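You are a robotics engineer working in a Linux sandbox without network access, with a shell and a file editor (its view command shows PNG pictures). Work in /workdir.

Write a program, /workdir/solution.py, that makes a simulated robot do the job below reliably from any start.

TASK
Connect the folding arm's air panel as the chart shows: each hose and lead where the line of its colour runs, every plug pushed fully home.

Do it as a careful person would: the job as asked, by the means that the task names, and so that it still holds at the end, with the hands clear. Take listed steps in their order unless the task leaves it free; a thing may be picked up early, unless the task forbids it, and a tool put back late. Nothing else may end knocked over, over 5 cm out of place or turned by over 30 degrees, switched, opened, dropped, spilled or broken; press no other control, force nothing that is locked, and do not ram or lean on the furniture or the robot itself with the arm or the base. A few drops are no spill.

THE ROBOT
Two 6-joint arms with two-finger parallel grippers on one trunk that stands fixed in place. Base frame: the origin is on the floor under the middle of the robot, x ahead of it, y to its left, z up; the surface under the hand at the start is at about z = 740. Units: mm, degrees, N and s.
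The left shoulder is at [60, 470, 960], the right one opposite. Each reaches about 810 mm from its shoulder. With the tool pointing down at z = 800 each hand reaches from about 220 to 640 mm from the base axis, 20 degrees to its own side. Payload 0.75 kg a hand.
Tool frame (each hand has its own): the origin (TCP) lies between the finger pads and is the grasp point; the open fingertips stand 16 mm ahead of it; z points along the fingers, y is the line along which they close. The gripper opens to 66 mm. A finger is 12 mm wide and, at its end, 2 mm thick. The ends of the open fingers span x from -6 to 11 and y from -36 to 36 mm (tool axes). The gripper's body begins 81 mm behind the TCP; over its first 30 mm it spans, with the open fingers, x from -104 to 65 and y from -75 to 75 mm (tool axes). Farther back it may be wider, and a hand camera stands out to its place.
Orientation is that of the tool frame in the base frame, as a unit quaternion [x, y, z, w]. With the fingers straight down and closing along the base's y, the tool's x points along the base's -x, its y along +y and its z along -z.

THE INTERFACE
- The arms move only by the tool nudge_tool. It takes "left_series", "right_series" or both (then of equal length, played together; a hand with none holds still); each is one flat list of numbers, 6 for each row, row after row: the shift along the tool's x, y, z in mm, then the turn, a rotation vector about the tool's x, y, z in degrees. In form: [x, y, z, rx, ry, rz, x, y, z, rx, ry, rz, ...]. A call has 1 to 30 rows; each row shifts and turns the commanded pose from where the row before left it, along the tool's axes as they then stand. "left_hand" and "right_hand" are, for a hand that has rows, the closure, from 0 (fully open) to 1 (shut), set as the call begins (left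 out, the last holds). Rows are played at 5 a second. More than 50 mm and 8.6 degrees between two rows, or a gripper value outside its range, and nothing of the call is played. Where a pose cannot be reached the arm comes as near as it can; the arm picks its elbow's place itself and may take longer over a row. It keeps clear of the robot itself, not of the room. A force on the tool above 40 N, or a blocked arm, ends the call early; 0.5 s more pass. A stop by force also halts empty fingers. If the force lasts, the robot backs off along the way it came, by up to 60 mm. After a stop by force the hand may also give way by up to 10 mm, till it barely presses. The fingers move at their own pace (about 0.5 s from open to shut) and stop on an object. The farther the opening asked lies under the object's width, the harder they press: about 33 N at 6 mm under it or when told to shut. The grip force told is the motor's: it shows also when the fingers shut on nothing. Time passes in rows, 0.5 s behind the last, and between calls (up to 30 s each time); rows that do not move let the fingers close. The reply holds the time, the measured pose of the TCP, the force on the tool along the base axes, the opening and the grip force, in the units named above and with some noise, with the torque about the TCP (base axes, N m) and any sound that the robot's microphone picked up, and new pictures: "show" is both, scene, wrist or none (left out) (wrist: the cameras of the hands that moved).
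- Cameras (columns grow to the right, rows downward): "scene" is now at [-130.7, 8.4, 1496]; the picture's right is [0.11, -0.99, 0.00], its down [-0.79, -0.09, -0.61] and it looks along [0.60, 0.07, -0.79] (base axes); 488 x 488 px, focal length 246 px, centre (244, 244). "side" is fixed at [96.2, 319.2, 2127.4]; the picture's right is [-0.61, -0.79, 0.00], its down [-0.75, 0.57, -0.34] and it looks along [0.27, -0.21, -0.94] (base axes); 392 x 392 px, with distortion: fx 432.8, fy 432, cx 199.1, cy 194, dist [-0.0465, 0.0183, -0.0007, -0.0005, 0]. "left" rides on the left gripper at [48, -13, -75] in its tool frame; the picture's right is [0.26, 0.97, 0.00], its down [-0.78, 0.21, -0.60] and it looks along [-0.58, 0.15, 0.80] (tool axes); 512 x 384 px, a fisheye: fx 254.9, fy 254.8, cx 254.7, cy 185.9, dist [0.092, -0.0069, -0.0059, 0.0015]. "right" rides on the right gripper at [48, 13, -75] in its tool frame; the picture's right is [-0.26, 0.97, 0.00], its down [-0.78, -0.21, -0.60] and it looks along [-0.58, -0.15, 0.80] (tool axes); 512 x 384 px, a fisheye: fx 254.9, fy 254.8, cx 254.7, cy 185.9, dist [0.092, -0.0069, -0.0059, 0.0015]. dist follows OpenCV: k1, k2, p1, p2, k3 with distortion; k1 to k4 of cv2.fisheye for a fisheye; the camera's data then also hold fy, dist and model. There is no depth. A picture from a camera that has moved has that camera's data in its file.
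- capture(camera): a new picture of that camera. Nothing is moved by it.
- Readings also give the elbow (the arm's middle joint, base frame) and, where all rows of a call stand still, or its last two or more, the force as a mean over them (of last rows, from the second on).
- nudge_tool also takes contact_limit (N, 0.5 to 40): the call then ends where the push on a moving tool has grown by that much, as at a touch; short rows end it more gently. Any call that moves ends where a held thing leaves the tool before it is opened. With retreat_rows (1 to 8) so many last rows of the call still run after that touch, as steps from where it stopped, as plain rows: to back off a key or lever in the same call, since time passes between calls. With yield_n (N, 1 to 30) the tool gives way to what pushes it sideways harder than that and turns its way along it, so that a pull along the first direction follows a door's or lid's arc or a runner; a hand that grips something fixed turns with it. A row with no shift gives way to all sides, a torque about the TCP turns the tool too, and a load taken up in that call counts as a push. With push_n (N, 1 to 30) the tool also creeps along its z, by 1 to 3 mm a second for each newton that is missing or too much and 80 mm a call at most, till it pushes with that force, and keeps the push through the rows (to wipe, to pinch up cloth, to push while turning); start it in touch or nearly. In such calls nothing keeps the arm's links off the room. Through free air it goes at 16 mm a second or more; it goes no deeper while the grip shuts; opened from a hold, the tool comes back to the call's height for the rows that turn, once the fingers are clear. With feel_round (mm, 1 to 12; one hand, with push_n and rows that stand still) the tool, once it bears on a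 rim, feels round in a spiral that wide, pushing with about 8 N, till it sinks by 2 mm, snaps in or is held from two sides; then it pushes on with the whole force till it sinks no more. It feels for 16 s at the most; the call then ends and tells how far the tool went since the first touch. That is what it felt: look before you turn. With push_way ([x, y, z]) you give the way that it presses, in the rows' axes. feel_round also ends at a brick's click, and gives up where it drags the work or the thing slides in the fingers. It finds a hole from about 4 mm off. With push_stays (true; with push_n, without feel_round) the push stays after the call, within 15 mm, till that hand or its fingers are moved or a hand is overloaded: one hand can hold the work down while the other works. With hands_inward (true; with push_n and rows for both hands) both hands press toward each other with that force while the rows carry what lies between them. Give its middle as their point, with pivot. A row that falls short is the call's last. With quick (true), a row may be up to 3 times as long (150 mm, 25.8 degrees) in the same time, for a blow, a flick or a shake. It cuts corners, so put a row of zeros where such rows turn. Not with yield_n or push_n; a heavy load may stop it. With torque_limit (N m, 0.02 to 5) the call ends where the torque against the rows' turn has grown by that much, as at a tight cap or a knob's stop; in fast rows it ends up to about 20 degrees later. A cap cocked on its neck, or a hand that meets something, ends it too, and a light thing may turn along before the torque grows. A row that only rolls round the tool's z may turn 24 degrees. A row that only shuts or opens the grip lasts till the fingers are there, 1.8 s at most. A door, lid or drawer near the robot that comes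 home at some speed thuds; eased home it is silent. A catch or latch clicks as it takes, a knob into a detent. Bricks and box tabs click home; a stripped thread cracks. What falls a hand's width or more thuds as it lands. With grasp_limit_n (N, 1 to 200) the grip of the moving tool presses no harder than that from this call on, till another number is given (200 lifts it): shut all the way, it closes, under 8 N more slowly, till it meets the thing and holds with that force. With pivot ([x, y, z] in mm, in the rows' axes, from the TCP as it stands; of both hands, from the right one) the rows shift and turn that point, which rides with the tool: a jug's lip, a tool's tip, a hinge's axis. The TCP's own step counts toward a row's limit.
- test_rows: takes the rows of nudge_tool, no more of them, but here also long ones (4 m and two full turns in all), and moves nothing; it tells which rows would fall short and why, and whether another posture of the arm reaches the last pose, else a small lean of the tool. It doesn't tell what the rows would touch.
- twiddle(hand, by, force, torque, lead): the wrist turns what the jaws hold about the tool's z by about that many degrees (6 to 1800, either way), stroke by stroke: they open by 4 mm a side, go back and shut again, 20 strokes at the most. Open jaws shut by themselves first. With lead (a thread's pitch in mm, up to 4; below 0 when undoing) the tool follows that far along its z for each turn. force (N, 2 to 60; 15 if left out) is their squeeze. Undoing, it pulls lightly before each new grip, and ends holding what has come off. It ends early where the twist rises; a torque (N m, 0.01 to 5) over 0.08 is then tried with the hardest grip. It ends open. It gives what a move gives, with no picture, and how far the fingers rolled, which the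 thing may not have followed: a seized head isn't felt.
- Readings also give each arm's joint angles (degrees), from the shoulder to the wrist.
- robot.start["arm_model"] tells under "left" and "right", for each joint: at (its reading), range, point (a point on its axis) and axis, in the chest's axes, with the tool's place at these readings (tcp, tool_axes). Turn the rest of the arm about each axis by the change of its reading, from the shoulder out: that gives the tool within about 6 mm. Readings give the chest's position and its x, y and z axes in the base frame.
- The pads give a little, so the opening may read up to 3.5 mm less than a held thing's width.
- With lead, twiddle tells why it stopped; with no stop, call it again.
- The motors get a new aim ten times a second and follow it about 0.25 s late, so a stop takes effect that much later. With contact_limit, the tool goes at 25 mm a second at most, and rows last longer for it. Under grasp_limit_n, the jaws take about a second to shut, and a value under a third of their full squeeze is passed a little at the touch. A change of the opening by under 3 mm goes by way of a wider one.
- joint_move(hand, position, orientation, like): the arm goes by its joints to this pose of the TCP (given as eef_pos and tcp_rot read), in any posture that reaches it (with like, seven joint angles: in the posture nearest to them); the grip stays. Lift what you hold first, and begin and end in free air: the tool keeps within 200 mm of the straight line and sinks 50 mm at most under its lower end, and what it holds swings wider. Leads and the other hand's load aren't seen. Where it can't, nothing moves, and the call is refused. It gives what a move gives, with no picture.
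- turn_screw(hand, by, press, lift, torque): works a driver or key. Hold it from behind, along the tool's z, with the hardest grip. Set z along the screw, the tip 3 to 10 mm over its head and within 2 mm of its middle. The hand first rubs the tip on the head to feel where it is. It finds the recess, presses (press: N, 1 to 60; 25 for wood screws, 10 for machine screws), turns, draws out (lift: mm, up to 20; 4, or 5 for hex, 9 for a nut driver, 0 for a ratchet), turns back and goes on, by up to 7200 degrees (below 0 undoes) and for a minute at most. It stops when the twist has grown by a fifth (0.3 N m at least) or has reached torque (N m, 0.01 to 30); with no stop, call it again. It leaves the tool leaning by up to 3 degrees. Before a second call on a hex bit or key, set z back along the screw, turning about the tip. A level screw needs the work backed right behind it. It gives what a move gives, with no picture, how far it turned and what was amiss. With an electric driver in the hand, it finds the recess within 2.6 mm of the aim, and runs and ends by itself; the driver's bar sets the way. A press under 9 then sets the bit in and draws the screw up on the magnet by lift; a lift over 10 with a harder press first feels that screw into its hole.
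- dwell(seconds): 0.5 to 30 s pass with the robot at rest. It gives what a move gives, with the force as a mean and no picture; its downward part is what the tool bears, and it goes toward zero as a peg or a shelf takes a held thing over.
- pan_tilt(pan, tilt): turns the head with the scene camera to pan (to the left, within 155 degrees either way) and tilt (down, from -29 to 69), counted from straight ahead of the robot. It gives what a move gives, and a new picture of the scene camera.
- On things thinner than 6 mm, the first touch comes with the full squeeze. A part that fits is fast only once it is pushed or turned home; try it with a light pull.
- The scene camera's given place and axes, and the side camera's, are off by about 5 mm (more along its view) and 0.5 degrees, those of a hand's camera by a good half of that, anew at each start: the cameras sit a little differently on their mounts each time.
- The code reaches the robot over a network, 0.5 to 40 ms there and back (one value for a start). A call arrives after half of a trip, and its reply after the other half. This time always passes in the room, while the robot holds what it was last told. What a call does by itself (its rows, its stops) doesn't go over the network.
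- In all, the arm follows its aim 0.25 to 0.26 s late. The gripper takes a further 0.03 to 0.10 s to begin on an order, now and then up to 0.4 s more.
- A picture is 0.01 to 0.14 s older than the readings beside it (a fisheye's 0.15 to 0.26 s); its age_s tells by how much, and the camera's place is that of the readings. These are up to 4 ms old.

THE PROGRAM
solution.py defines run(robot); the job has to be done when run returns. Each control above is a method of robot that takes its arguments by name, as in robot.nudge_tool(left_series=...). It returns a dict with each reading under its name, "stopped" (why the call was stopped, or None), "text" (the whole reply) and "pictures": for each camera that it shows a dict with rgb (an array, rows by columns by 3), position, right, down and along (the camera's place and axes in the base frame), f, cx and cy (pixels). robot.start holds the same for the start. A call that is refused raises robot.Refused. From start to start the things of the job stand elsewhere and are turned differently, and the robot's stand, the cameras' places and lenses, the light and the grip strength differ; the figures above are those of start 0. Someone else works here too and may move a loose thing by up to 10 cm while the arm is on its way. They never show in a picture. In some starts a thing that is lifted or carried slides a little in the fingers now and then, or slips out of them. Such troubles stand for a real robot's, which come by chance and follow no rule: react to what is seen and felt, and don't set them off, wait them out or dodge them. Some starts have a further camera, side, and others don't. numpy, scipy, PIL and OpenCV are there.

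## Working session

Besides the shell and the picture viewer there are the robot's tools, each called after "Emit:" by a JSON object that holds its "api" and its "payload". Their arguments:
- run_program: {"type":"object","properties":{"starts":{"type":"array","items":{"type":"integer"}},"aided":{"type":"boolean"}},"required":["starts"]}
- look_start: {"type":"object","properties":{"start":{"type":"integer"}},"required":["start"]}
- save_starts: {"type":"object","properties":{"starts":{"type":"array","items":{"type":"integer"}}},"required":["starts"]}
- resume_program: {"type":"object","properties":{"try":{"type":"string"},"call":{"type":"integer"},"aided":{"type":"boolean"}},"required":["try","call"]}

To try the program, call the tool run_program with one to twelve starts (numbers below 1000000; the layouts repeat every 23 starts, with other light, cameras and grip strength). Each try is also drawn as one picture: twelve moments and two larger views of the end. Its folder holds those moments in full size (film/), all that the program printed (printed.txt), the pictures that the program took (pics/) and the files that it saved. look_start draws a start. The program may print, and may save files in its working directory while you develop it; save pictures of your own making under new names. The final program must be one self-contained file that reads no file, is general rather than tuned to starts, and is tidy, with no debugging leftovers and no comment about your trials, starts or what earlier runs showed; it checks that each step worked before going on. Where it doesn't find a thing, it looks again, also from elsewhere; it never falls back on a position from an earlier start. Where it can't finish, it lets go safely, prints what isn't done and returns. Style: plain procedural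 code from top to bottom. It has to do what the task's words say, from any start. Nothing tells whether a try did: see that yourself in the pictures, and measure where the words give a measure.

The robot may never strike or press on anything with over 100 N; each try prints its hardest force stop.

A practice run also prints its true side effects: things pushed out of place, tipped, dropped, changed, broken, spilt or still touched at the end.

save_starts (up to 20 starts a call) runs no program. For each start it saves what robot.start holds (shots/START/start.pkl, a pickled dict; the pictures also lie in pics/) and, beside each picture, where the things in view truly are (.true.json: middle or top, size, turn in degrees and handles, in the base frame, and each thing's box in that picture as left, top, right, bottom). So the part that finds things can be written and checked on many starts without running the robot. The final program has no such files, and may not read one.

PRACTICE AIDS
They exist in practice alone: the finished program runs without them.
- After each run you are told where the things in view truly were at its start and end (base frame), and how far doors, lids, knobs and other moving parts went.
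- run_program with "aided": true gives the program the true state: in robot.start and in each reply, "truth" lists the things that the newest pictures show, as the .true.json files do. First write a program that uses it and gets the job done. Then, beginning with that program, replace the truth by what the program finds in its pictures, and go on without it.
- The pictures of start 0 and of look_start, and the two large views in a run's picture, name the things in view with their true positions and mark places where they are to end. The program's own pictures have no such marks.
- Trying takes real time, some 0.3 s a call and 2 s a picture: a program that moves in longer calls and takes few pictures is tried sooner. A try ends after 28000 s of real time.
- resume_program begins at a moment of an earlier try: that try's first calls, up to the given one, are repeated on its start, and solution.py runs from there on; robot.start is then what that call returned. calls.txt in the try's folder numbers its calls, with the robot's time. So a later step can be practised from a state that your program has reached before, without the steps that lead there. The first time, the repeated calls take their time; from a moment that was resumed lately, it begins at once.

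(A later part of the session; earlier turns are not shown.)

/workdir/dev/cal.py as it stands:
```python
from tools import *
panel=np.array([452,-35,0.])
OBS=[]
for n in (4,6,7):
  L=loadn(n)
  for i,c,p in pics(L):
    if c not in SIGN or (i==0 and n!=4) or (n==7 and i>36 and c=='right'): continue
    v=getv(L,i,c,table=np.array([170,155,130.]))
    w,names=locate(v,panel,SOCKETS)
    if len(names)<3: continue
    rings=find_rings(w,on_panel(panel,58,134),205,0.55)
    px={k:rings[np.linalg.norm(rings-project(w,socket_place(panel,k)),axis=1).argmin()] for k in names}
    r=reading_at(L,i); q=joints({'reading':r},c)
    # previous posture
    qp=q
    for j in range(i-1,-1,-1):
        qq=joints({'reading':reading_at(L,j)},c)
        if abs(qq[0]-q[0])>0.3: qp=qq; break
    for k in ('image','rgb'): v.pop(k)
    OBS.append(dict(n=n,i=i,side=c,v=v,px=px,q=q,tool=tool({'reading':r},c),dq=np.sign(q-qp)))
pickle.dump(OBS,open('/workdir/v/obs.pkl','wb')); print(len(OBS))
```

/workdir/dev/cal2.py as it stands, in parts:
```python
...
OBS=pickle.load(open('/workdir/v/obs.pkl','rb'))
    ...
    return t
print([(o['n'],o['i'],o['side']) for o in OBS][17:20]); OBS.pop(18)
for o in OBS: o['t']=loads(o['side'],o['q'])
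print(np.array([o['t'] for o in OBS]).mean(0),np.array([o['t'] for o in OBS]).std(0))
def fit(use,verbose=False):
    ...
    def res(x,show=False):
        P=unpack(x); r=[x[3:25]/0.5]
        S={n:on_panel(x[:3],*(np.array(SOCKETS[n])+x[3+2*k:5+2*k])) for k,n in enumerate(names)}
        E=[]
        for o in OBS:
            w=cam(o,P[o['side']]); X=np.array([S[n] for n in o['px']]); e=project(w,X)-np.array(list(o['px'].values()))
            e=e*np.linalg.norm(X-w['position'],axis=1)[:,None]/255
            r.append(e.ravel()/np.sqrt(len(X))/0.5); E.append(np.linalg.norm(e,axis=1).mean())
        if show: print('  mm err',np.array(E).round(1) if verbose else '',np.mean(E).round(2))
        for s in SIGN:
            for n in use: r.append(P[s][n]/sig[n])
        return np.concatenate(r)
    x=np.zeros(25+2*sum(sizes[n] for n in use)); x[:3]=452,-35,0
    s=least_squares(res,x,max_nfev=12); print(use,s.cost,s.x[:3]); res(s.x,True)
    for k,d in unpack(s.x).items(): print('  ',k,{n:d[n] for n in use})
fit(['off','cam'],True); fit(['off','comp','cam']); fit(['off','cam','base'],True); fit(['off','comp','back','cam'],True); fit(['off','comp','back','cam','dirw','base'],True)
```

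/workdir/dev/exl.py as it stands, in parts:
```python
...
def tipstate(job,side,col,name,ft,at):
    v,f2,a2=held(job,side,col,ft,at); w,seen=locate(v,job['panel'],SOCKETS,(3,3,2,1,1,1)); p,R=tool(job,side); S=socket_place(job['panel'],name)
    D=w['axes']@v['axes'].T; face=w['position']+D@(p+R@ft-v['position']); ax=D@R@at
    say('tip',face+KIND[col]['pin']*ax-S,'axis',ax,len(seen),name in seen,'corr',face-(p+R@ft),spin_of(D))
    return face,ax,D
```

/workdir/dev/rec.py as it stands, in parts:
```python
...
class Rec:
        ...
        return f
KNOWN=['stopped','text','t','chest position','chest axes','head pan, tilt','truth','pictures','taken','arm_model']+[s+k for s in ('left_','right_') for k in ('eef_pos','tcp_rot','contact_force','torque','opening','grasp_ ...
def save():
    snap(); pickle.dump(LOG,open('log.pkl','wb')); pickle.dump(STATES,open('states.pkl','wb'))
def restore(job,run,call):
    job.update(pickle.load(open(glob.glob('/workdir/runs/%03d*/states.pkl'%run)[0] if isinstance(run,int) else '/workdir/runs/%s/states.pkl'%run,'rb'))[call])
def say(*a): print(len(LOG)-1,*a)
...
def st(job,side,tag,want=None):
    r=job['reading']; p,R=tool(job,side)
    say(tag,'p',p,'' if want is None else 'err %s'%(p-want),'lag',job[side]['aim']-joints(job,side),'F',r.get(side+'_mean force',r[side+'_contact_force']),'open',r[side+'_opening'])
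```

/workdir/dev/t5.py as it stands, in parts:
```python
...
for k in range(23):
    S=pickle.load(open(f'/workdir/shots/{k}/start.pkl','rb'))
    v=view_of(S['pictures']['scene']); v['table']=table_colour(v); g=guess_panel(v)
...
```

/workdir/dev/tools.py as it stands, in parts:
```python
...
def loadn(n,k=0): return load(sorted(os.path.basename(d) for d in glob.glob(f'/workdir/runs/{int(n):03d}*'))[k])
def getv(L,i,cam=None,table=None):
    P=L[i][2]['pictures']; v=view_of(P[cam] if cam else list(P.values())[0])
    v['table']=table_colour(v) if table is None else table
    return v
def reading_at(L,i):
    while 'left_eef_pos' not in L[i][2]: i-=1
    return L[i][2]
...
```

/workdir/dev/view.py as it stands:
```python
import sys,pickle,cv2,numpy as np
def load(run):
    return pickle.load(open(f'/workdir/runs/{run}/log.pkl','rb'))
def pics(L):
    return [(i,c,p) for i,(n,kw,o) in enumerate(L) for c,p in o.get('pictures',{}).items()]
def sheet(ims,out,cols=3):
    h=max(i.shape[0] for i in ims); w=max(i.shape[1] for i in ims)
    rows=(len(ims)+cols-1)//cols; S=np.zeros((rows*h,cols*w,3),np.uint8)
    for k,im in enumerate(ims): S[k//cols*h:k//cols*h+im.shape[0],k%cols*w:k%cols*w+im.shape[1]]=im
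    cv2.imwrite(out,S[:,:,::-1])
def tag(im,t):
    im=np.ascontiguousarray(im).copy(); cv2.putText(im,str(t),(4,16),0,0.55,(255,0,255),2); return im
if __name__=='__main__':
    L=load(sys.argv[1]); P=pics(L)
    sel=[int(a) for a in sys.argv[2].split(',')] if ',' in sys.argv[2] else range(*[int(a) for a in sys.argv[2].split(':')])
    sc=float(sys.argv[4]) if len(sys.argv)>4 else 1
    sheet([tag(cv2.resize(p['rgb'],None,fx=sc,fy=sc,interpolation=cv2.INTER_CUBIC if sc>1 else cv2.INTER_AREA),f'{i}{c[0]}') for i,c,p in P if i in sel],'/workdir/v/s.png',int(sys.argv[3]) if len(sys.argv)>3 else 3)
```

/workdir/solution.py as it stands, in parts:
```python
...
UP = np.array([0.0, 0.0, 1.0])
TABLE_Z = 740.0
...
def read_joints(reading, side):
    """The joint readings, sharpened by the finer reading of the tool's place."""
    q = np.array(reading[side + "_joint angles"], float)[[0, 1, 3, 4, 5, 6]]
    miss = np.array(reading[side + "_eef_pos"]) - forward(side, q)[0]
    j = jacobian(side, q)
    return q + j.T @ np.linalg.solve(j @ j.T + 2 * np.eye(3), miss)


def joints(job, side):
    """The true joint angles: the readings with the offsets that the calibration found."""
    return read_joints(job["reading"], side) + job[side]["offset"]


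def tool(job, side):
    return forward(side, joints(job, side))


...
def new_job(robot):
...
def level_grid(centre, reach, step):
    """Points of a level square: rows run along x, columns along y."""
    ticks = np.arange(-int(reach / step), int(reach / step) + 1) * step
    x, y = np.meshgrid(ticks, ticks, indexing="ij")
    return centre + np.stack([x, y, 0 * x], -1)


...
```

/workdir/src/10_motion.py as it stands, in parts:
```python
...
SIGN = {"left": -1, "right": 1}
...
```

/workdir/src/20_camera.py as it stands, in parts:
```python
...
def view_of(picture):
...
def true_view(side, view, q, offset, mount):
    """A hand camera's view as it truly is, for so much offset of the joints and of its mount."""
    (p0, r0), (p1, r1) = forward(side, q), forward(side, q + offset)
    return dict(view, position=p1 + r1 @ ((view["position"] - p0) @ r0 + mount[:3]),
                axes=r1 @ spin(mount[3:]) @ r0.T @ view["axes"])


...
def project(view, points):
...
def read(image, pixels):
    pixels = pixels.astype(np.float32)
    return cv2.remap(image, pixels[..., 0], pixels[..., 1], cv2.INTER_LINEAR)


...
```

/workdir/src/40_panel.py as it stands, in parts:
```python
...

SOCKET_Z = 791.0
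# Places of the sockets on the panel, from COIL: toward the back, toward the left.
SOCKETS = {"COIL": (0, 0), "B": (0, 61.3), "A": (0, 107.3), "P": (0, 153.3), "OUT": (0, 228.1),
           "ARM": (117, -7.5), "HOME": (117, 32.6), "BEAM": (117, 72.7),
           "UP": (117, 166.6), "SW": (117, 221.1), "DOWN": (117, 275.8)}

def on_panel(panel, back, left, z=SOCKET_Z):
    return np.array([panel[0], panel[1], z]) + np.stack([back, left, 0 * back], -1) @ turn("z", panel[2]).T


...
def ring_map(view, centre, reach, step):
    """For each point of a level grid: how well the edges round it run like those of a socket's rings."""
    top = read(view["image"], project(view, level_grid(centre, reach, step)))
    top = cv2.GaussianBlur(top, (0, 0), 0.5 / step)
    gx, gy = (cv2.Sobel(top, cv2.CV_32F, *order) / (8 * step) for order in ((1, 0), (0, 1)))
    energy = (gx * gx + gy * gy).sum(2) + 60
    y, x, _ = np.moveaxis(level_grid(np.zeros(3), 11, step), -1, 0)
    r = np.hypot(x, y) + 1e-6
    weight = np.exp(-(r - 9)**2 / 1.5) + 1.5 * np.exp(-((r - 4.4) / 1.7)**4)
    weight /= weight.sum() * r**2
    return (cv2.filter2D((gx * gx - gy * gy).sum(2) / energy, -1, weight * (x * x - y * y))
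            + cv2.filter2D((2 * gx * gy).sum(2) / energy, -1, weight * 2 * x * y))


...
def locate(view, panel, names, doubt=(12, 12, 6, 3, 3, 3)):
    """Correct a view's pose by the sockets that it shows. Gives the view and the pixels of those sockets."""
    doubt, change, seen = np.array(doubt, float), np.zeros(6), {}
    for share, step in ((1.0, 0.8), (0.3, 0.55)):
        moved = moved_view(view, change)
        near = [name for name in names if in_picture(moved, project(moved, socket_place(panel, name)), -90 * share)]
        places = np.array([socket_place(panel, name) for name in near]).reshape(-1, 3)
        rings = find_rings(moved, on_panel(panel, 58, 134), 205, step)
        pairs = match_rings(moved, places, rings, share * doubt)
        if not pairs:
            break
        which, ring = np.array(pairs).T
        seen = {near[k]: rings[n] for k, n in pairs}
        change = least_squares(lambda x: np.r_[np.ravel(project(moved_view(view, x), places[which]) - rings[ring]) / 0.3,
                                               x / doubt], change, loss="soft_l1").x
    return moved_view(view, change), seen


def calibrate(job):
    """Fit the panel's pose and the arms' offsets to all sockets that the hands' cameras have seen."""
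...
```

View /workdir/runs/008_start0/film.png

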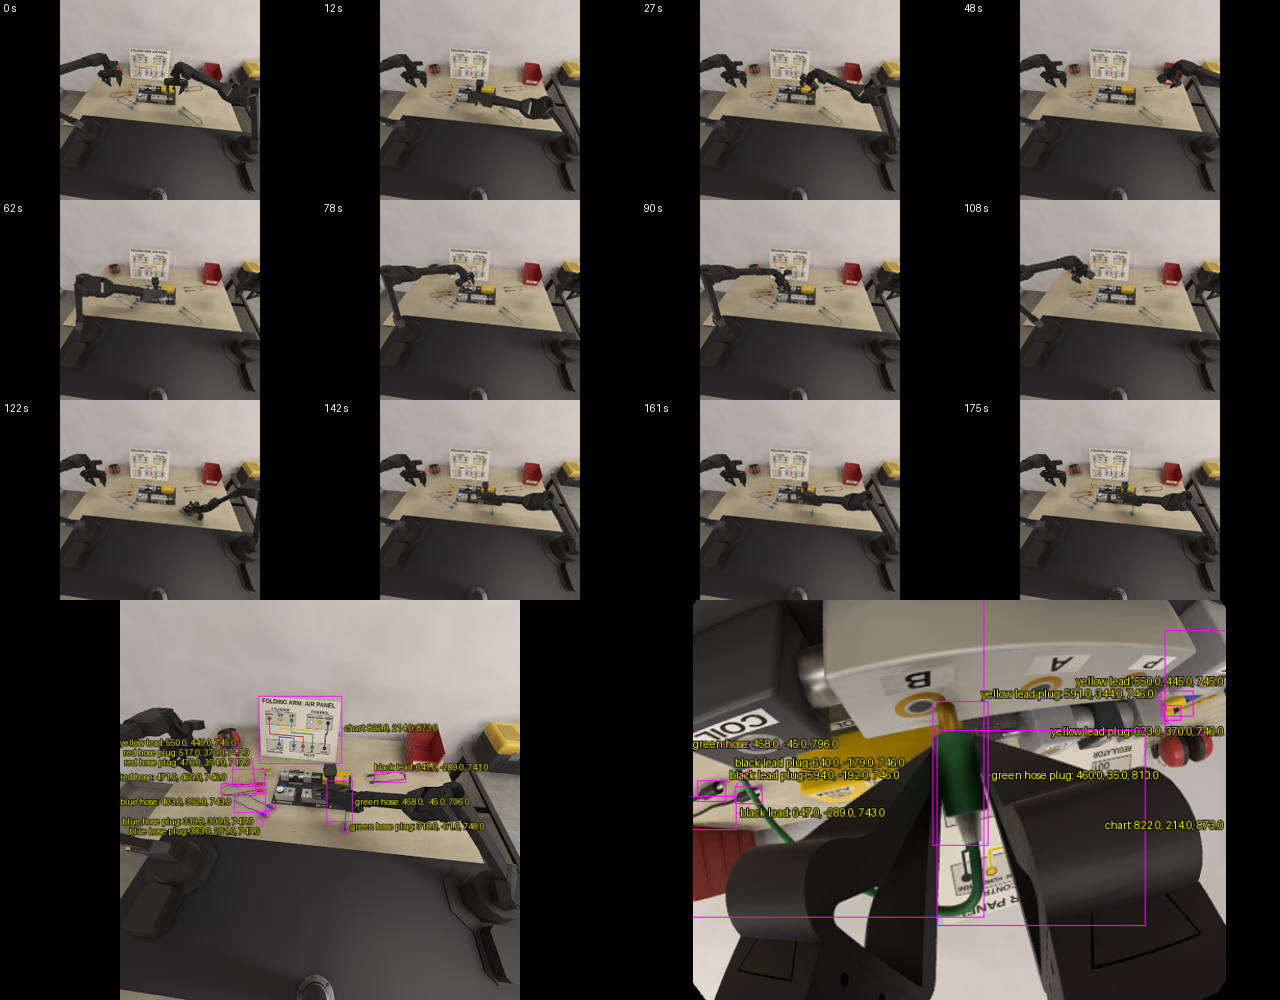

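```bash
cd /workdir/dev; cat > crop.py <<'EOF'
from tools import *
# crop.py run idx,idx x0 y0 w h zoom cols
L=loadn(sys.argv[1],int(os.environ.get('K',0))); sel=[int(a) for a in sys.argv[2].split(',')]; x0,y0,w,h,z,cols=[int(a) for a in sys.argv[3:9]]
sheet([tag(cv2.resize(p['rgb'][y0:y0+h,x0:x0+w],None,fx=z,fy=z,interpolation=cv2.INTER_CUBIC),i) for i,c,p in pics(L) if i in sel],'/workdir/v/s.png',cols)
EOF
python3 crop.py 8 47,49,51,56,58,62,66,75 190 60 130 190 3 4
sed -i 's/for n in (4,6,7):/for n in (4,6,7,8):/; s/or (n==7 and i>36 and c==.right.)/or (n==7 and i>36 and c=="right") or (n==8 and i>58) or (n,i)==(4,39)/; s/q=joints({.reading.:r},c)/q=read_joints(r,c)/; s/qq=joints({.reading.:reading_at(L,j)},c)/qq=read_joints(reading_at(L,j),c)/; s/tool=tool({.reading.:r},c)/tool=forward(c,q)/' cal.py; python3 cal.py
python3 - <<'EOF'
s=open('cal2.py').read()
s=s.replace("print([(o['n'],o['i'],o['side']) for o in OBS][17:20]); OBS.pop(18)\n","")
s=s.replace("r=[x[3:25]/0.5]","r=[x[3:25]/3]").replace("*(np.array(SOCKETS[n])+x[3+2*k:5+2*k]))","*(np.array(SOCKETS[n])+x[3+2*k:5+2*k]),z=791+x[-1])").replace("x=np.zeros(25+2*","x=np.zeros(26+2*")
s=s.replace("print(use,s.cost,s.x[:3])","print(use,s.cost,s.x[:3],'z',791+s.x[-1],(np.array(list(SOCKETS.values()))+s.x[3:25].reshape(-1,2)-s.x[3:5]).round(1).tolist())")
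s=s[:s.index("fit(['off','cam'],True)")]+"fit(['off','cam'],True); fit(['off','comp','cam']); fit(['off','comp','back','cam','dirw'],True)\n"
open('cal2.py','w').write(s)
EOF
python3 cal2.py
```

```text
62
[ 0.    7.6   3.52 -0.03  0.12 -0.  ] [0.   0.98 0.3  0.2  0.25 0.  ]
['off', 'cam'] 143.2532288459485 [455.88 -31.81   0.15] z 785.2437166824864 [[0.0, 0.0], [0.1, 64.1], [0.1, 111.9], [0.1, 159.9], [0.2, 238.2], [122.8, -8.2], [122.6, 33.9], [122.5, 75.9], [122.5, 174.1], [122.6, 231.1], [122.8, 288.6]]
  mm err [0.4 0.8 0.7 0.4 0.8 0.6 0.4 0.4 0.7 0.9 1.4 0.6 0.4 0.5 0.6 1.  1.4 0.3 0.8 0.7 1.  2.  1.3 1.2 0.5 0.7 2.9 2.4 1.7 0.6 0.4 0.5 0.3 0.4 0.7 0.6 0.9 0.9 0.2 0.5 0.4 1.
 0.7 0.4 0.6 0.7 0.6 0.5 0.5 0.8 0.4 0.7 0.7 1.5 0.7 1.7 0.5 0.7 0.4 1.9 0.5 0.5] 0.8
   left {'off': array([-0.95, -0.41,  0.34,  2.47,  1.73, -0.36]), 'cam': array([ 2.31,  2.31, -2.05,  0.25,  0.02, -0.02])}
   right {'off': array([-1.11, -0.09, -0.22,  3.26,  1.83, -2.01]), 'cam': array([ 0.07, -0.22,  1.84, -0.09, -0.01, -0.07])}
['off', 'comp', 'cam'] 135.19593402896686 [454.79 -31.7    0.21] z 785.8170486345554 [[0.0, 0.0], [0.1, 64.1], [0.1, 111.9], [0.1, 159.9], [0.1, 238.2], [122.8, -8.3], [122.5, 33.8], [122.5, 75.9], [122.4, 174.0], [122.5, 231.0], [122.6, 288.3]]
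  mm err  0.79
   left {'off': array([-0.87, -0.83,  0.05,  2.46,  1.57, -0.3 ]), 'comp': array([-0.  ,  0.02,  0.19, -0.02, -0.06, -0.  ]), 'cam': array([ 2.66,  2.48, -1.66,  0.29, -0.05, -0.02])}
   right {'off': array([-1.01, -0.45,  0.12,  3.25,  1.85, -1.96]), 'comp': array([ 0.  ,  0.03, -0.05, -0.02, -0.14,  0.  ]), 'cam': array([-0.12, -0.08,  1.48, -0.05,  0.04, -0.07])}
['off', 'comp', 'back', 'cam', 'dirw'] 129.60739392744833 [454.76 -32.54   0.16] z 786.1362250361902 [[0.0, 0.0], [0.1, 64.0], [0.1, 111.8], [0.1, 159.7], [0.1, 237.7], [122.6, -8.3], [122.3, 33.8], [122.3, 75.8], [122.2, 173.6], [122.3, 230.5], [122.4, 287.7]]
  mm err [0.3 1.  0.8 0.5 0.4 0.3 0.6 0.4 0.7 0.9 1.5 0.5 0.4 0.6 0.5 1.2 1.3 0.3 0.7 0.6 1.  1.6 1.5 0.9 0.7 0.7 2.8 2.1 1.4 0.6 0.3 0.3 0.3 0.3 0.6 0.4 0.7 1.5 0.4 0.4 0.5 0.9
 0.5 0.6 0.5 0.6 0.5 0.3 0.4 0.8 0.4 0.7 0.6 1.3 1.  1.4 0.6 0.9 0.5 1.7 0.6 0.6] 0.77
   left {'off': array([-0.8 , -0.43, -0.25,  2.47,  1.58, -0.31]), 'comp': array([-0.  , -0.  ,  0.24, -0.  ,  0.11,  0.  ]), 'back': array([-0.  , -0.11, -0.06, -0.02, -0.05, -0.  ]), 'cam': array([ 2.42,  2.62, -1.83,  0.34, -0.04, -0.03]), 'dirw': array([-0.04])}
   right {'off': array([-1.06, -0.3 , -0.01,  3.24,  1.89, -1.96]), 'comp': array([-0.  ,  0.03, -0.02, -0.11, -0.37, -0.  ]), 'back': array([ 0.  , -0.08, -0.  ,  0.02,  0.07, -0.  ]), 'cam': array([-0.14, -0.18,  1.04, -0.08,  0.03, -0.07]), 'dirw': array([-0.01])}
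```

View /workdir/v/s.png

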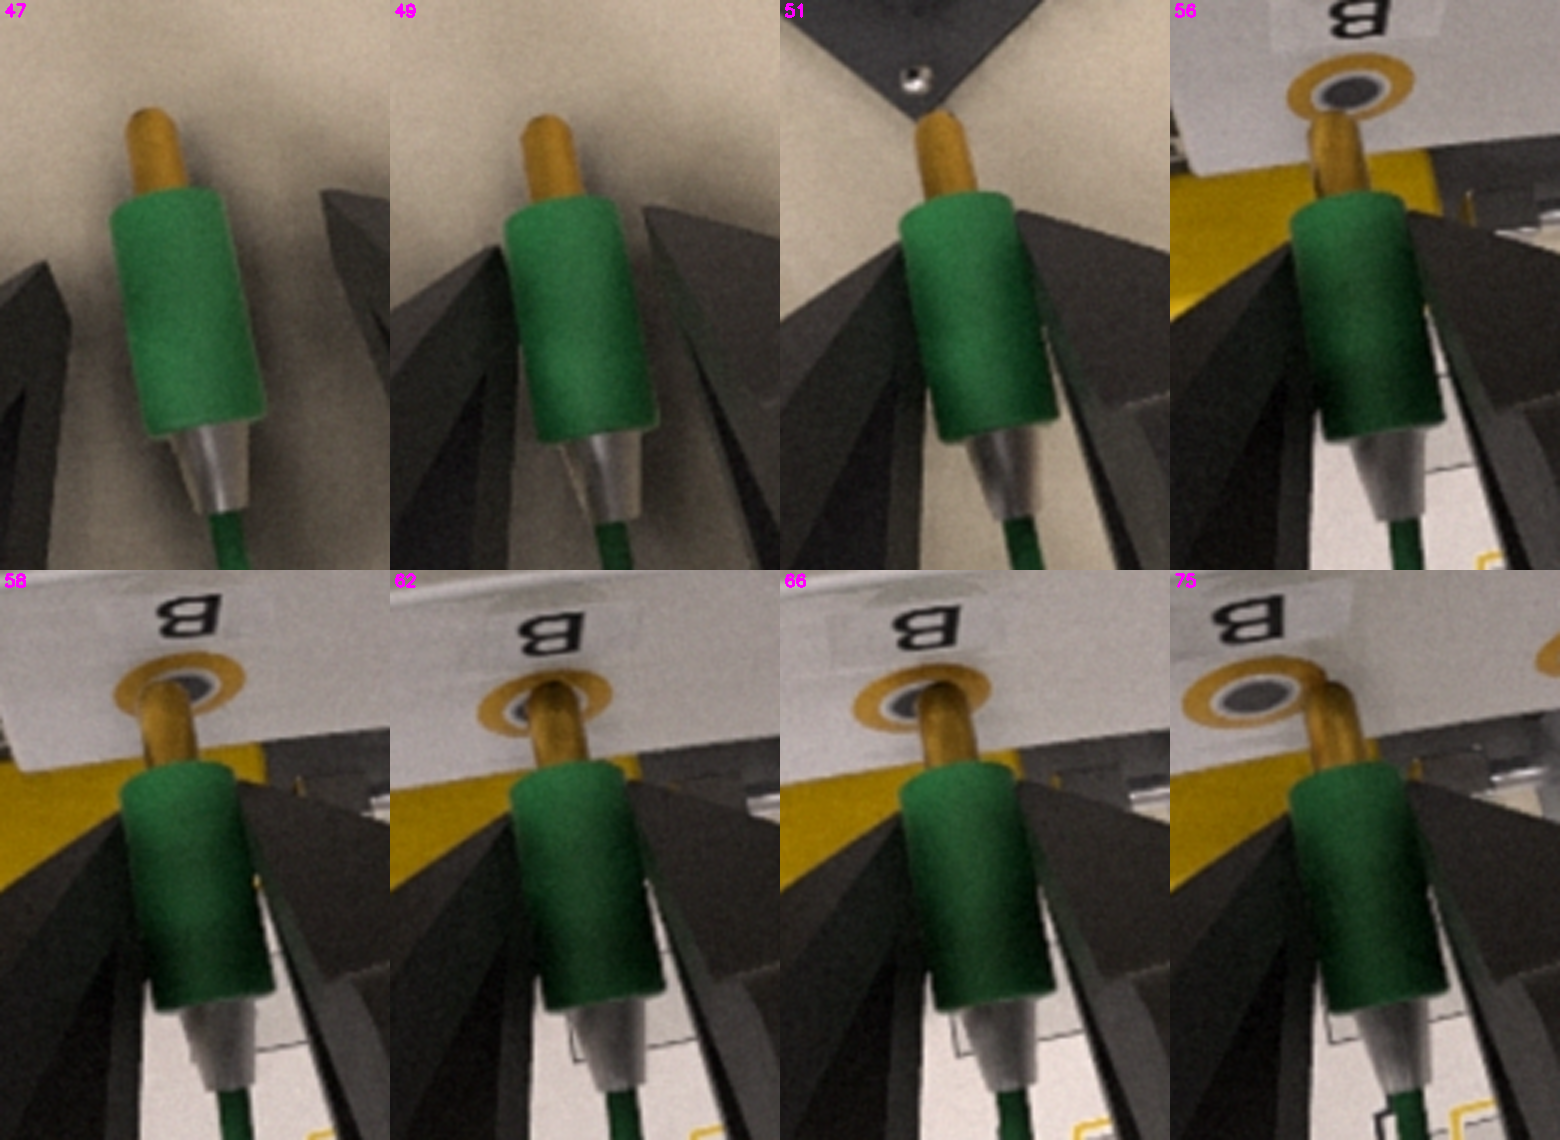

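```bash
cd /workdir; python3 - <<'EOF'
s=open('/workdir/src/40_panel.py').read()
i=s.index('SOCKET_Z = '); j=s.index('def on_panel')
s=s[:i]+'''SOCKET_Z = TABLE_Z + 44.5
# Places of the sockets on the panel, from COIL: toward the back, toward the left.
SOCKETS = {"COIL": (0, 0), "B": (0, 64), "A": (0, 112), "P": (0, 160), "OUT": (0, 238.2),
           "ARM": (122.6, -8.2), "HOME": (122.6, 33.8), "BEAM": (122.6, 75.8),
           "UP": (122.6, 174), "SW": (122.6, 231), "DOWN": (122.6, 288)}


'''+s[j:]
s=s.replace("np.exp(-(r - 9)**2 / 1.5) + 1.5 * np.exp(-((r - 4.4) / 1.7)**4)","np.exp(-(r - 9.4)**2 / 1.5) + 1.5 * np.exp(-((r - 4.6) / 1.8)**4)").replace("level_grid(np.zeros(3), 11, step)","level_grid(np.zeros(3), 12, step)").replace("on_panel(panel, 58, 134), 205","on_panel(panel, 61, 140), 205")
open('/workdir/src/40_panel.py','w').write(s)
s=open('/workdir/dev/rec.py').read()
s=s.replace("KNOWN=['stopped'","KNOWN=['stops so far','stopped'").replace('''job[side]['aim']-joints(job,side)''','''job[side]['aim']-read_joints(r,side)''')
open('/workdir/dev/rec.py','w').write(s)
EOF
cat > dev/ex6.py <<'EOF'
def run(robot):
    rb=Rec(robot); job=new_job(rb); JOB[0]=job; side='right'; col='green'
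    try:
        restore(job,8,59); job['ft']=job['ft']-job[side]['mount'][:3]; calibrate(job); calibrate(job); job['ft']=job['ft']+job[side]['mount'][:3]
        ft,at=job['ft'],job['at']; say(job['panel'],job[side],ft)
        tipstate(job,side,col,'B',ft,at); st(job,side,'start')
        p,R=tool(job,side); t0=time.time()
        job['reading']=rb.nudge_tool(right_series=[0.]*12,right_hand=1,push_n=15,feel_round=4,push_way=(R.T@-UP).tolist()); print(job['reading']['text'])
        st(job,side,'felt'); tipstate(job,side,col,'B',ft,at)
    finally: save()
EOF
cat src/*.py dev/rec.py dev/exl.py dev/ex6.py > solution.py
```

```text
(no output)
```

Emit:
{"api": "resume_program", "payload": {"try": "008_start0", "call": 59, "aided": true}}

```text
start 0: the program ran to its end; ended at 156 s after 3 calls; force stops 1, the hardest at 40 N; side effects: ap green hose b is still touched; picture: runs/009_start0/film.png
truly, at the start (base frame, mm): blue hose middle [403.0, 392.0, 743.0]; blue hose plug middle [339.0, 300.0, 747.0], turned 150.0 degrees; blue hose plug middle [383.0, 281.0, 747.0], turned 149.0 degrees; red hose middle [471.0, 469.0, 746.0]; red hose plug middle [476.0, 354.0, 747.0], turned -168.0 degrees; red hose plug middle [517.0, 370.0, 747.0], turned -170.0 degrees; green hose middle [297.0, -237.0, 743.0]; green hose plug middle [342.0, -133.0, 747.0], turned -32.0 degrees; green hose plug middle [381.0, -162.0, 747.0], turned -27.0 degrees; black lead middle [647.0, -289.0, 743.0]; black lead plug middle [594.0, -192.0, 746.0], turned 24.0 degrees; black lead plug middle [640.0, -179.0, 746.0], turned 32.0 degrees; yellow lead middle [550.0, 445.0, 745.0]; yellow lead plug middle [591.0, 344.0, 746.0], turned 34.0 degrees; yellow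 lead plug middle [633.0, 370.0, 746.0], turned 35.0 degrees
truly, at the end (base frame, mm): blue hose middle [403.0, 392.0, 743.0]; blue hose plug middle [339.0, 300.0, 747.0], turned 150.0 degrees; blue hose plug middle [383.0, 281.0, 747.0], turned 149.0 degrees; red hose middle [471.0, 469.0, 746.0]; red hose plug middle [476.0, 354.0, 747.0], turned -168.0 degrees; red hose plug middle [517.0, 370.0, 747.0], turned -170.0 degrees; green hose middle [459.0, -49.0, 785.0]; green hose plug middle [318.0, -61.0, 748.0], turned 87.0 degrees; green hose plug middle [458.0, 26.0, 796.0], turned 24.0 degrees; black lead middle [647.0, -289.0, 743.0]; black lead plug middle [594.0, -192.0, 746.0], turned 24.0 degrees; black lead plug middle [640.0, -179.0, 746.0], turned 32.0 degrees; yellow lead middle [550.0, 445.0, 745.0]; yellow lead plug middle [591.0, 344.0, 746.0], turned 34.0 degrees; yellow lead plug middle [633.0, 370.0, 746.0], turned 35.0 degrees; chart middle [822.0, 214.0, 873.0], turned -91.0 degrees
0 [452.46 -38.24   0.14] {'aim': array([ 62.55,  47.57,  71.4 , -58.11,  36.74,  86.69]), 'closure': 1, 'offset': array([-1.15, -0.01, -0.17,  3.27,  1.91, -2.04]), 'mount': array([-0.15, -0.  ,  0.83, -0.09, -0.01, -0.02]), 'lag': array([-0.02, -2.05, -0.59, -0.23, -0.28,  0.22]), 'play': array([0.17, 1.15, 0.45, 0.2 , 0.15, 0.15])} [ 7.76  0.35 14.41]
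1 held [10.49 -1.05 10.15] [ 0.58 -0.2   0.79] alpha 36.3 0.275 tilt 14.2 [([318.0, -61.0, 748.0], 90), ([453.0, 25.0, 812.0], 1)]
1 tip [-4.75 -0.62  3.16] axis [-0.01 -0.   -1.  ] 5 True corr [ 0.5  -0.39 -0.27] [0.23 0.04 0.32]
1 start p [443.02  24.17 817.68]  lag [-0.16 -0.89 -1.07 -1.12 -0.41  0.99] F [-3.48, -5.75, 2.06] open 13.6
   [2] nudge_tool stopped in row 2 (right hand): it sank and bears again, or is held from two sides; the commanded pose is now the measured one {'the right tool went since the first touch': [3.3, -0.6, -14.2], 'heard': 'snap', 'stopped in row 2 (right hand)': 'it sank and bears again, or is held from two sides; the commanded pose is now the measured one'}
t: 156.3
left_eef_pos: [341.0, 476.9, 1001.5]
left_tcp_rot: [0.008, 0.999, 0.022, 0.024]
left_contact_force: [1.6, 0.1, 1.0]
left_mean force: [0.49, 0.08, 0.06]
left_torque: [0.01, 0.1, 0.0]
left_opening: 66.0
left_grasp_force: 0.0
left_joint angles: [0.3, -15.3, 0.0, 117.7, -2.6, 74.8, 0.1]
left_elbow: [37.8, 470.0, 1264.9]
right_eef_pos: [439.5, 39.7, 805.2]
right_tcp_rot: [-0.151, 0.899, 0.085, 0.403]
right_contact_force: [-2.4, -3.9, 4.5]
right_mean force: [-0.3, -0.2, 9.51]
right_torque: [0.04, 0.09, 0.11]
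right_opening: 13.6
right_grasp_force: 33.3
right_joint angles: [62.2, 49.9, 0.0, 74.8, -65.8, 32.5, 94.0]
right_elbow: [185.1, -233.0, 1108.0]
right joints allow a turn about the tool's z of: [80.0, -270.0]
the right tool went since the first touch: [3.3, -0.6, -14.2]
chest position: [-0.2, -0.1, 959.9]
chest axes: [[1.0, 0.0, 0.0001], [0.0, 1.0, 0.0], [-0.0001, 0.0, 1.0]]
head pan, tilt: [6.3, 52.5]
heard: snap
stops so far: 1, the hardest at 40 N
stopped in row 2 (right hand): it sank and bears again, or is held from two sides; the commanded pose is now the measured one
2 felt p [448.39  25.04 801.74]  lag [ 0.35 -2.29 -3.41  7.69  4.22 -7.31] F [-0.3, -0.2, 9.51] open 13.6
3 held [10.01 -0.08 14.13] [ 0.76 -0.03  0.64] alpha 49.9 0.375 tilt 3.0 [([318.0, -61.0, 748.0], 90), ([458.0, 26.0, 796.0], 1)]
3 tip [  1.42   1.46 -12.55] axis [ 0.03  0.03 -1.  ] 3 False corr [ 0.14 -0.37 -0.3 ] [0.21 0.08 0.11]
```

```bash
cd /workdir/dev; cat >> tools.py <<'EOF'
def states(n,k=0): return pickle.load(open(sorted(glob.glob(f'/workdir/runs/{int(n):03d}*'))[k]+'/states.pkl','rb'))
def calv(L,i,job,cam=None,table=None):
    P=L[i][2]['pictures']; cam=cam or list(P)[0]; v=getv(L,i,cam,table if table is not None else job.get('table'))
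    if cam not in SIGN: return v
    return true_view(cam,v,read_joints(reading_at(L,i),cam),job[cam]['offset'],job[cam]['mount'])
EOF
cat > t6.py <<'EOF'
from tools import *
L=loadn(8); job=states(9)[1]; P=job['panel']; ims=[]
for i,z in ((5,784.5),(22,784.5),(5,744),(22,744)):
    v=calv(L,i,job)
    b,l=np.meshgrid(np.arange(220,-100,-0.6),np.arange(380,-110,-0.6),indexing='ij')
    im=read(v['image'],project(v,on_panel(P,b,l,z))).astype(np.uint8).copy()
    for B in range(-50,220,50): cv2.line(im,(0,int((220-B)/0.6)),(12,int((220-B)/0.6)),(255,0,255)); cv2.putText(im,str(B),(14,int((220-B)/0.6)+4),0,0.4,(255,0,255))
    for B in range(-100,380,50): cv2.putText(im,str(B),(int((380-B)/0.6)-10,24),0,0.4,(255,0,255))
    for B in range(-50,220,50):
        for C in range(-100,380,50): cv2.circle(im,(int((380-C)/0.6),int((220-B)/0.6)),2,(255,0,255),-1)
    ims.append(im)
sheet(ims,'/workdir/v/s.png',2)
ims=[]
for k in range(23):
    S=pickle.load(open(f'/workdir/shots/{k}/start.pkl','rb')); v=view_of(S['pictures']['scene'])
    x,y=np.meshgrid(np.arange(1000,150,-3.5),np.arange(700,-700,-3.5),indexing='ij')
    im=read(v['image'],project(v,np.stack([x,y,0*x+742],-1))).astype(np.uint8).copy()
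    for X in range(200,1000,100):
        for Y in range(-600,700,200): cv2.circle(im,(int((700-Y)/3.5),int((1000-X)/3.5)),1,(255,0,255),-1)
    ims.append(tag(im,k))
sheet(ims,'/workdir/v/a.png',5)
print([j['range'] for j in S['arm_model']['left']['joints']] if 'joints' in S['arm_model']['left'] else S['arm_model']['left'])
EOF
python3 t6.py
```

```text
{'at': [51.82, 16.49, 0.0, 72.09, -0.05, 92.09, 51.76], 'range': [[-175.0, 175.0], [-104.0, 70.0], [0.0, 0.0], [2.0, 178.0], [-175.0, 175.0], [-105.0, 126.0], [-175.0, 175.0]], 'point': [[60.0, 470.0, -48.0], [60.0, 470.0, 0.0], [60.0, 470.0, 0.0], [147.9, 358.2, 270.8], [271.5, 201.0, 275.7], [333.3, 122.4, 278.2], [332.6, 123.4, 173.5]], 'axis': [[0.0, 0.0, -1.0], [0.7861, 0.6181, 0.0], [0.0, 0.0, 0.0], [0.7861, 0.6181, 0.0], [-0.6179, 0.7859, -0.0248], [0.7861, 0.6181, 0.0009], [0.0065, -0.0097, 0.9999]], 'slides': [False, False, False, False, False, False, False], 'tcp': [332.1, 124.4, 78.5], 'tool_axes': [[-1.0, 0.0002, 0.0057], [0.0002, 1.0, 0.0097], [-0.0057, 0.0097, -0.9999]]}
```

View /workdir/v/s.png

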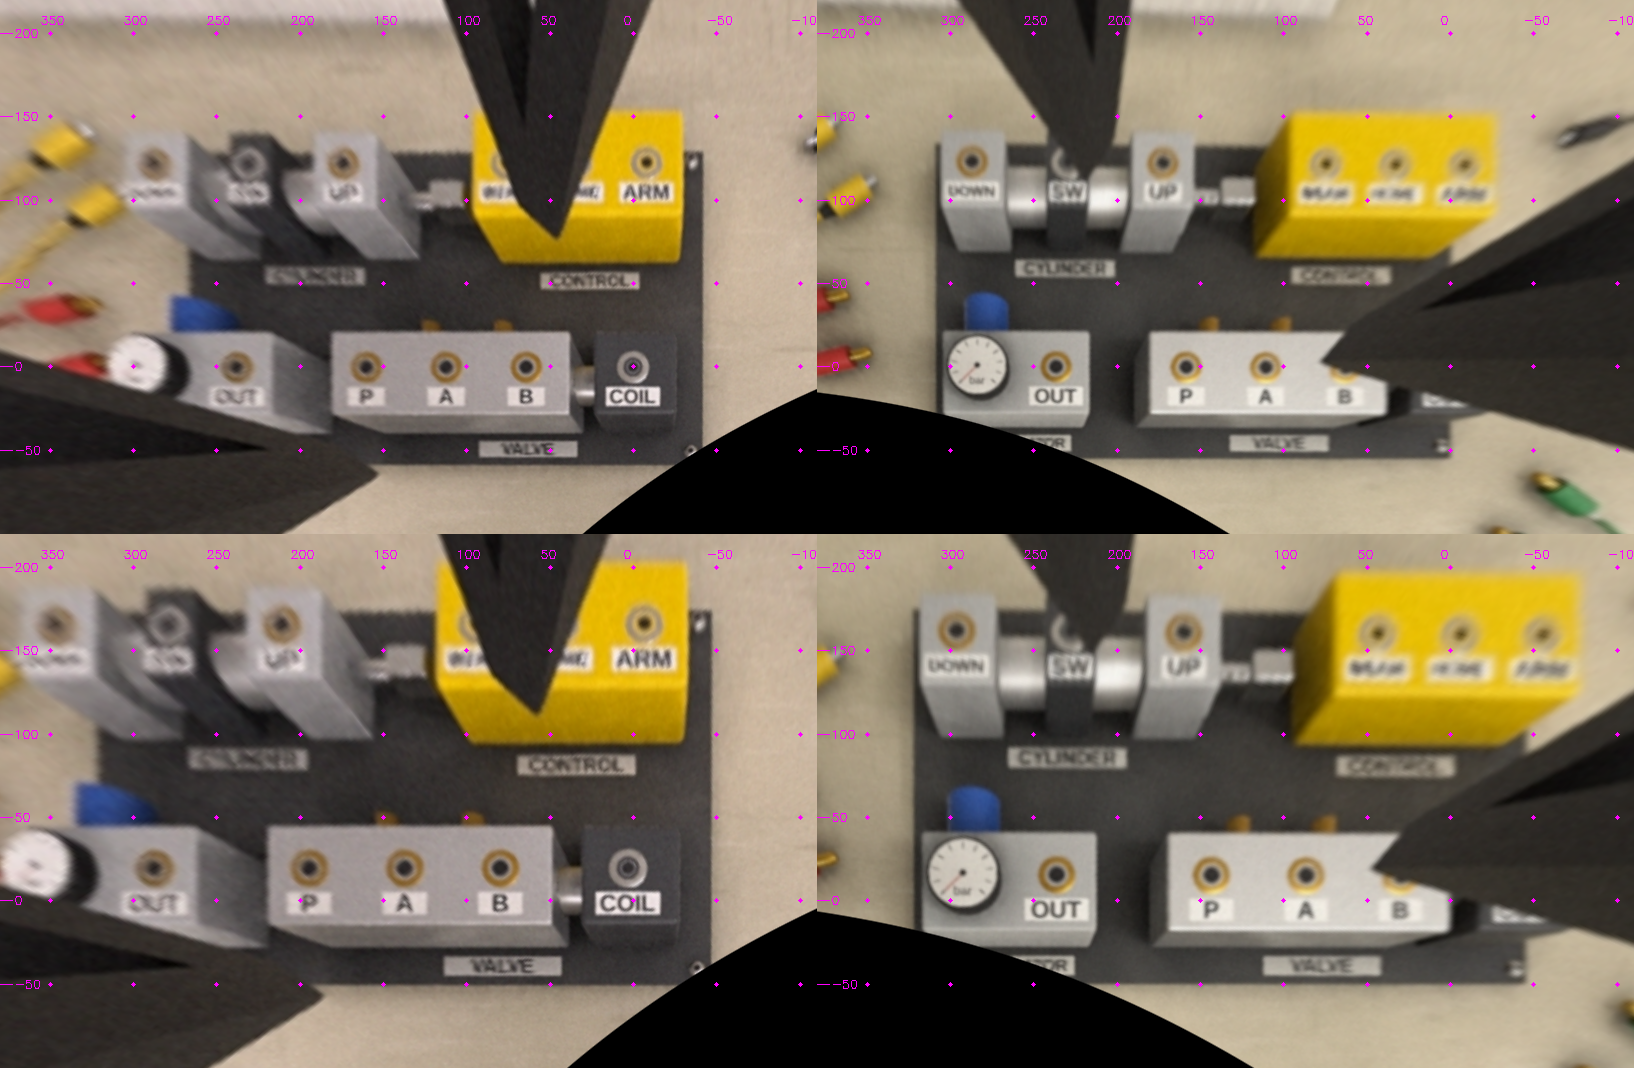

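View /workdir/v/a.png

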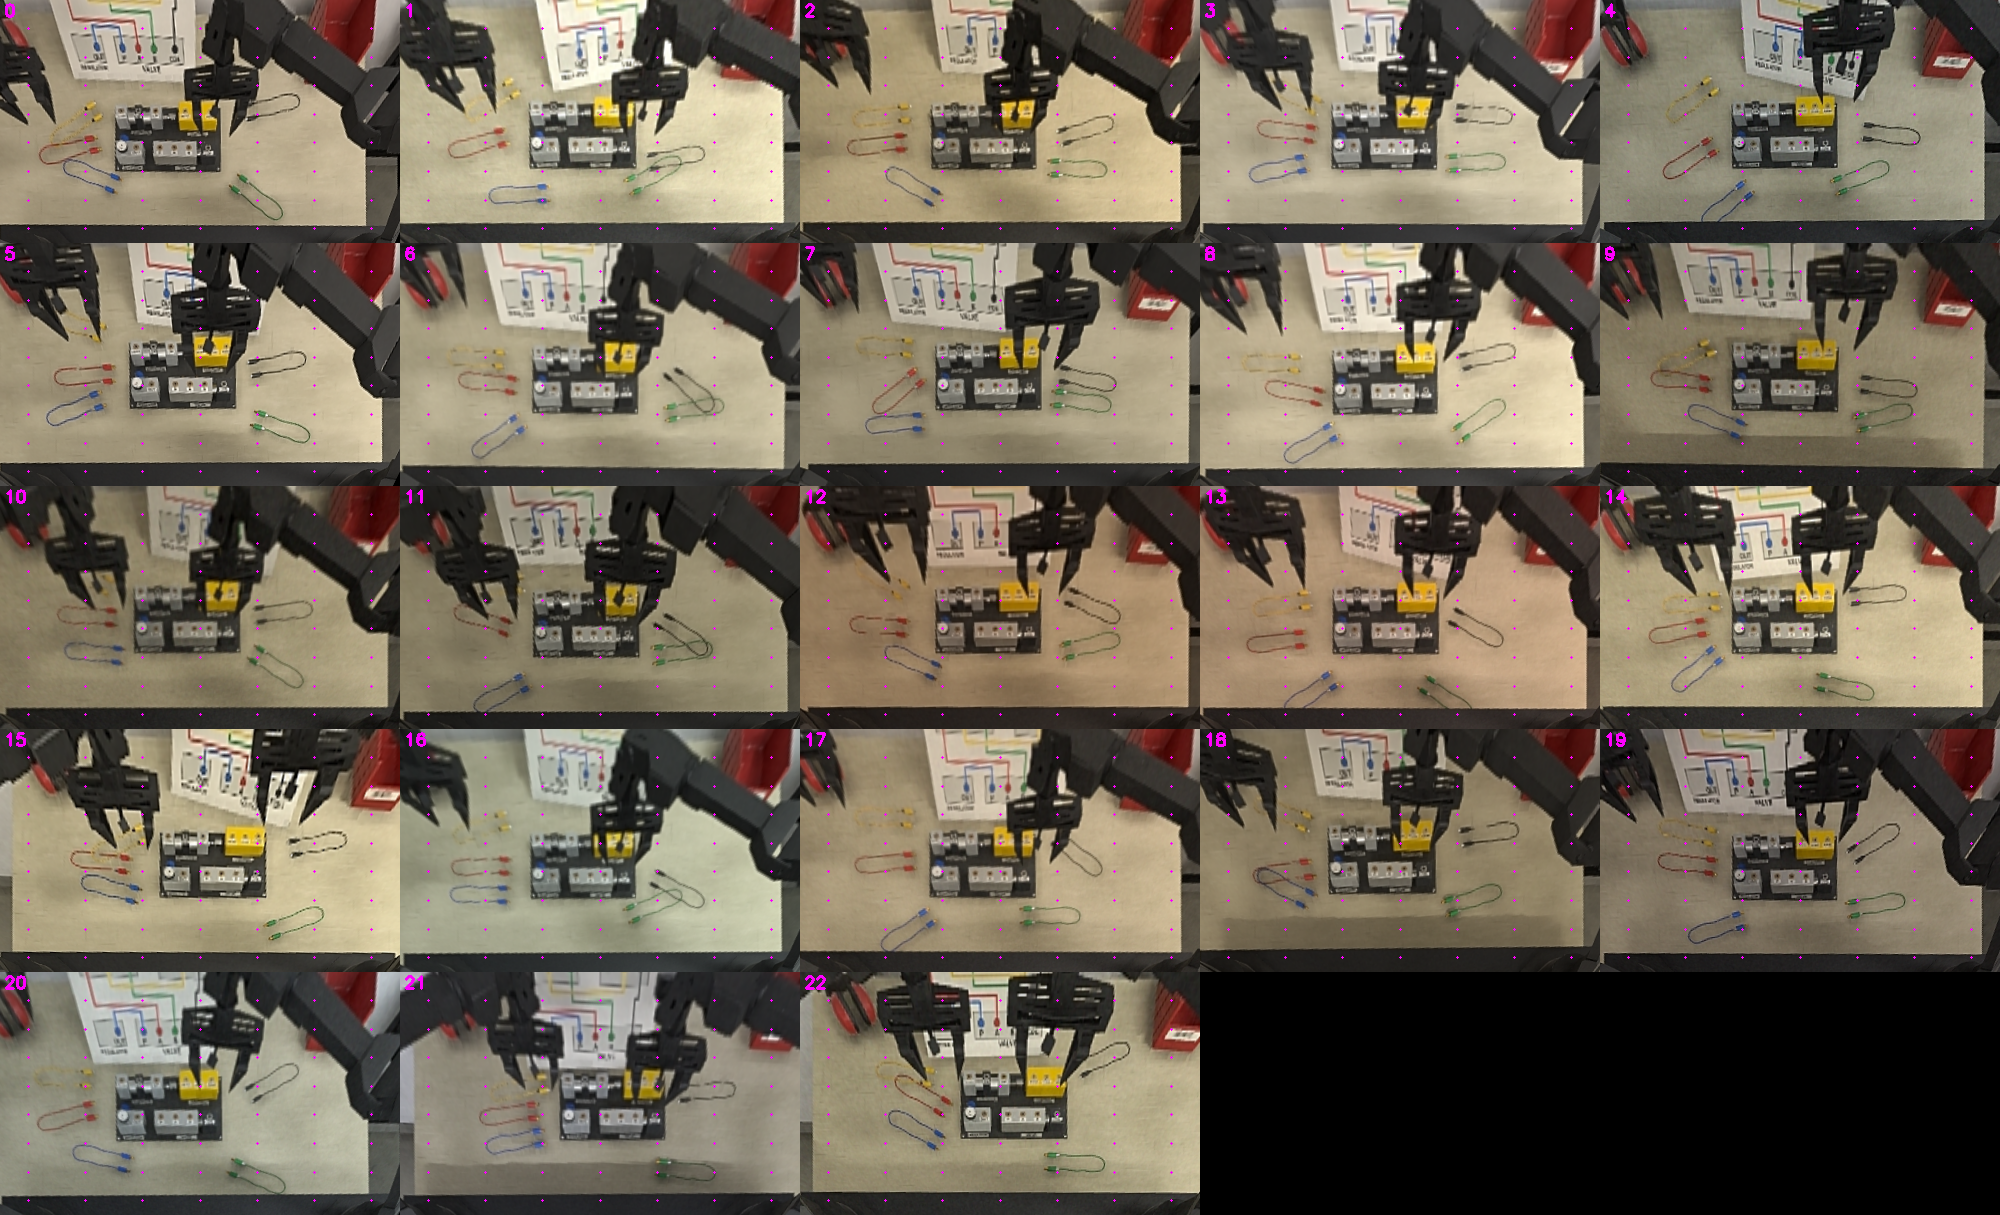

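```bash
cd /workdir/dev; cat > t7.py <<'EOF'
from tools import *
L=loadn(8); job=states(9)[1]
S=L[0][2]['pictures']
ims=[cv2.resize(S['side']['rgb'],None,fx=2,fy=2),cv2.resize(L[3][2]['pictures']['scene']['rgb'],None,fx=1.6,fy=1.6)]
for i in (15,18,36,40): ims.append(tag(cv2.resize(list(L[i][2]['pictures'].values())[0]['rgb'],None,fx=1.5,fy=1.5),i))
sheet(ims,'/workdir/v/s.png',3)
EOF
python3 t7.py
```

```text
(no output)
```

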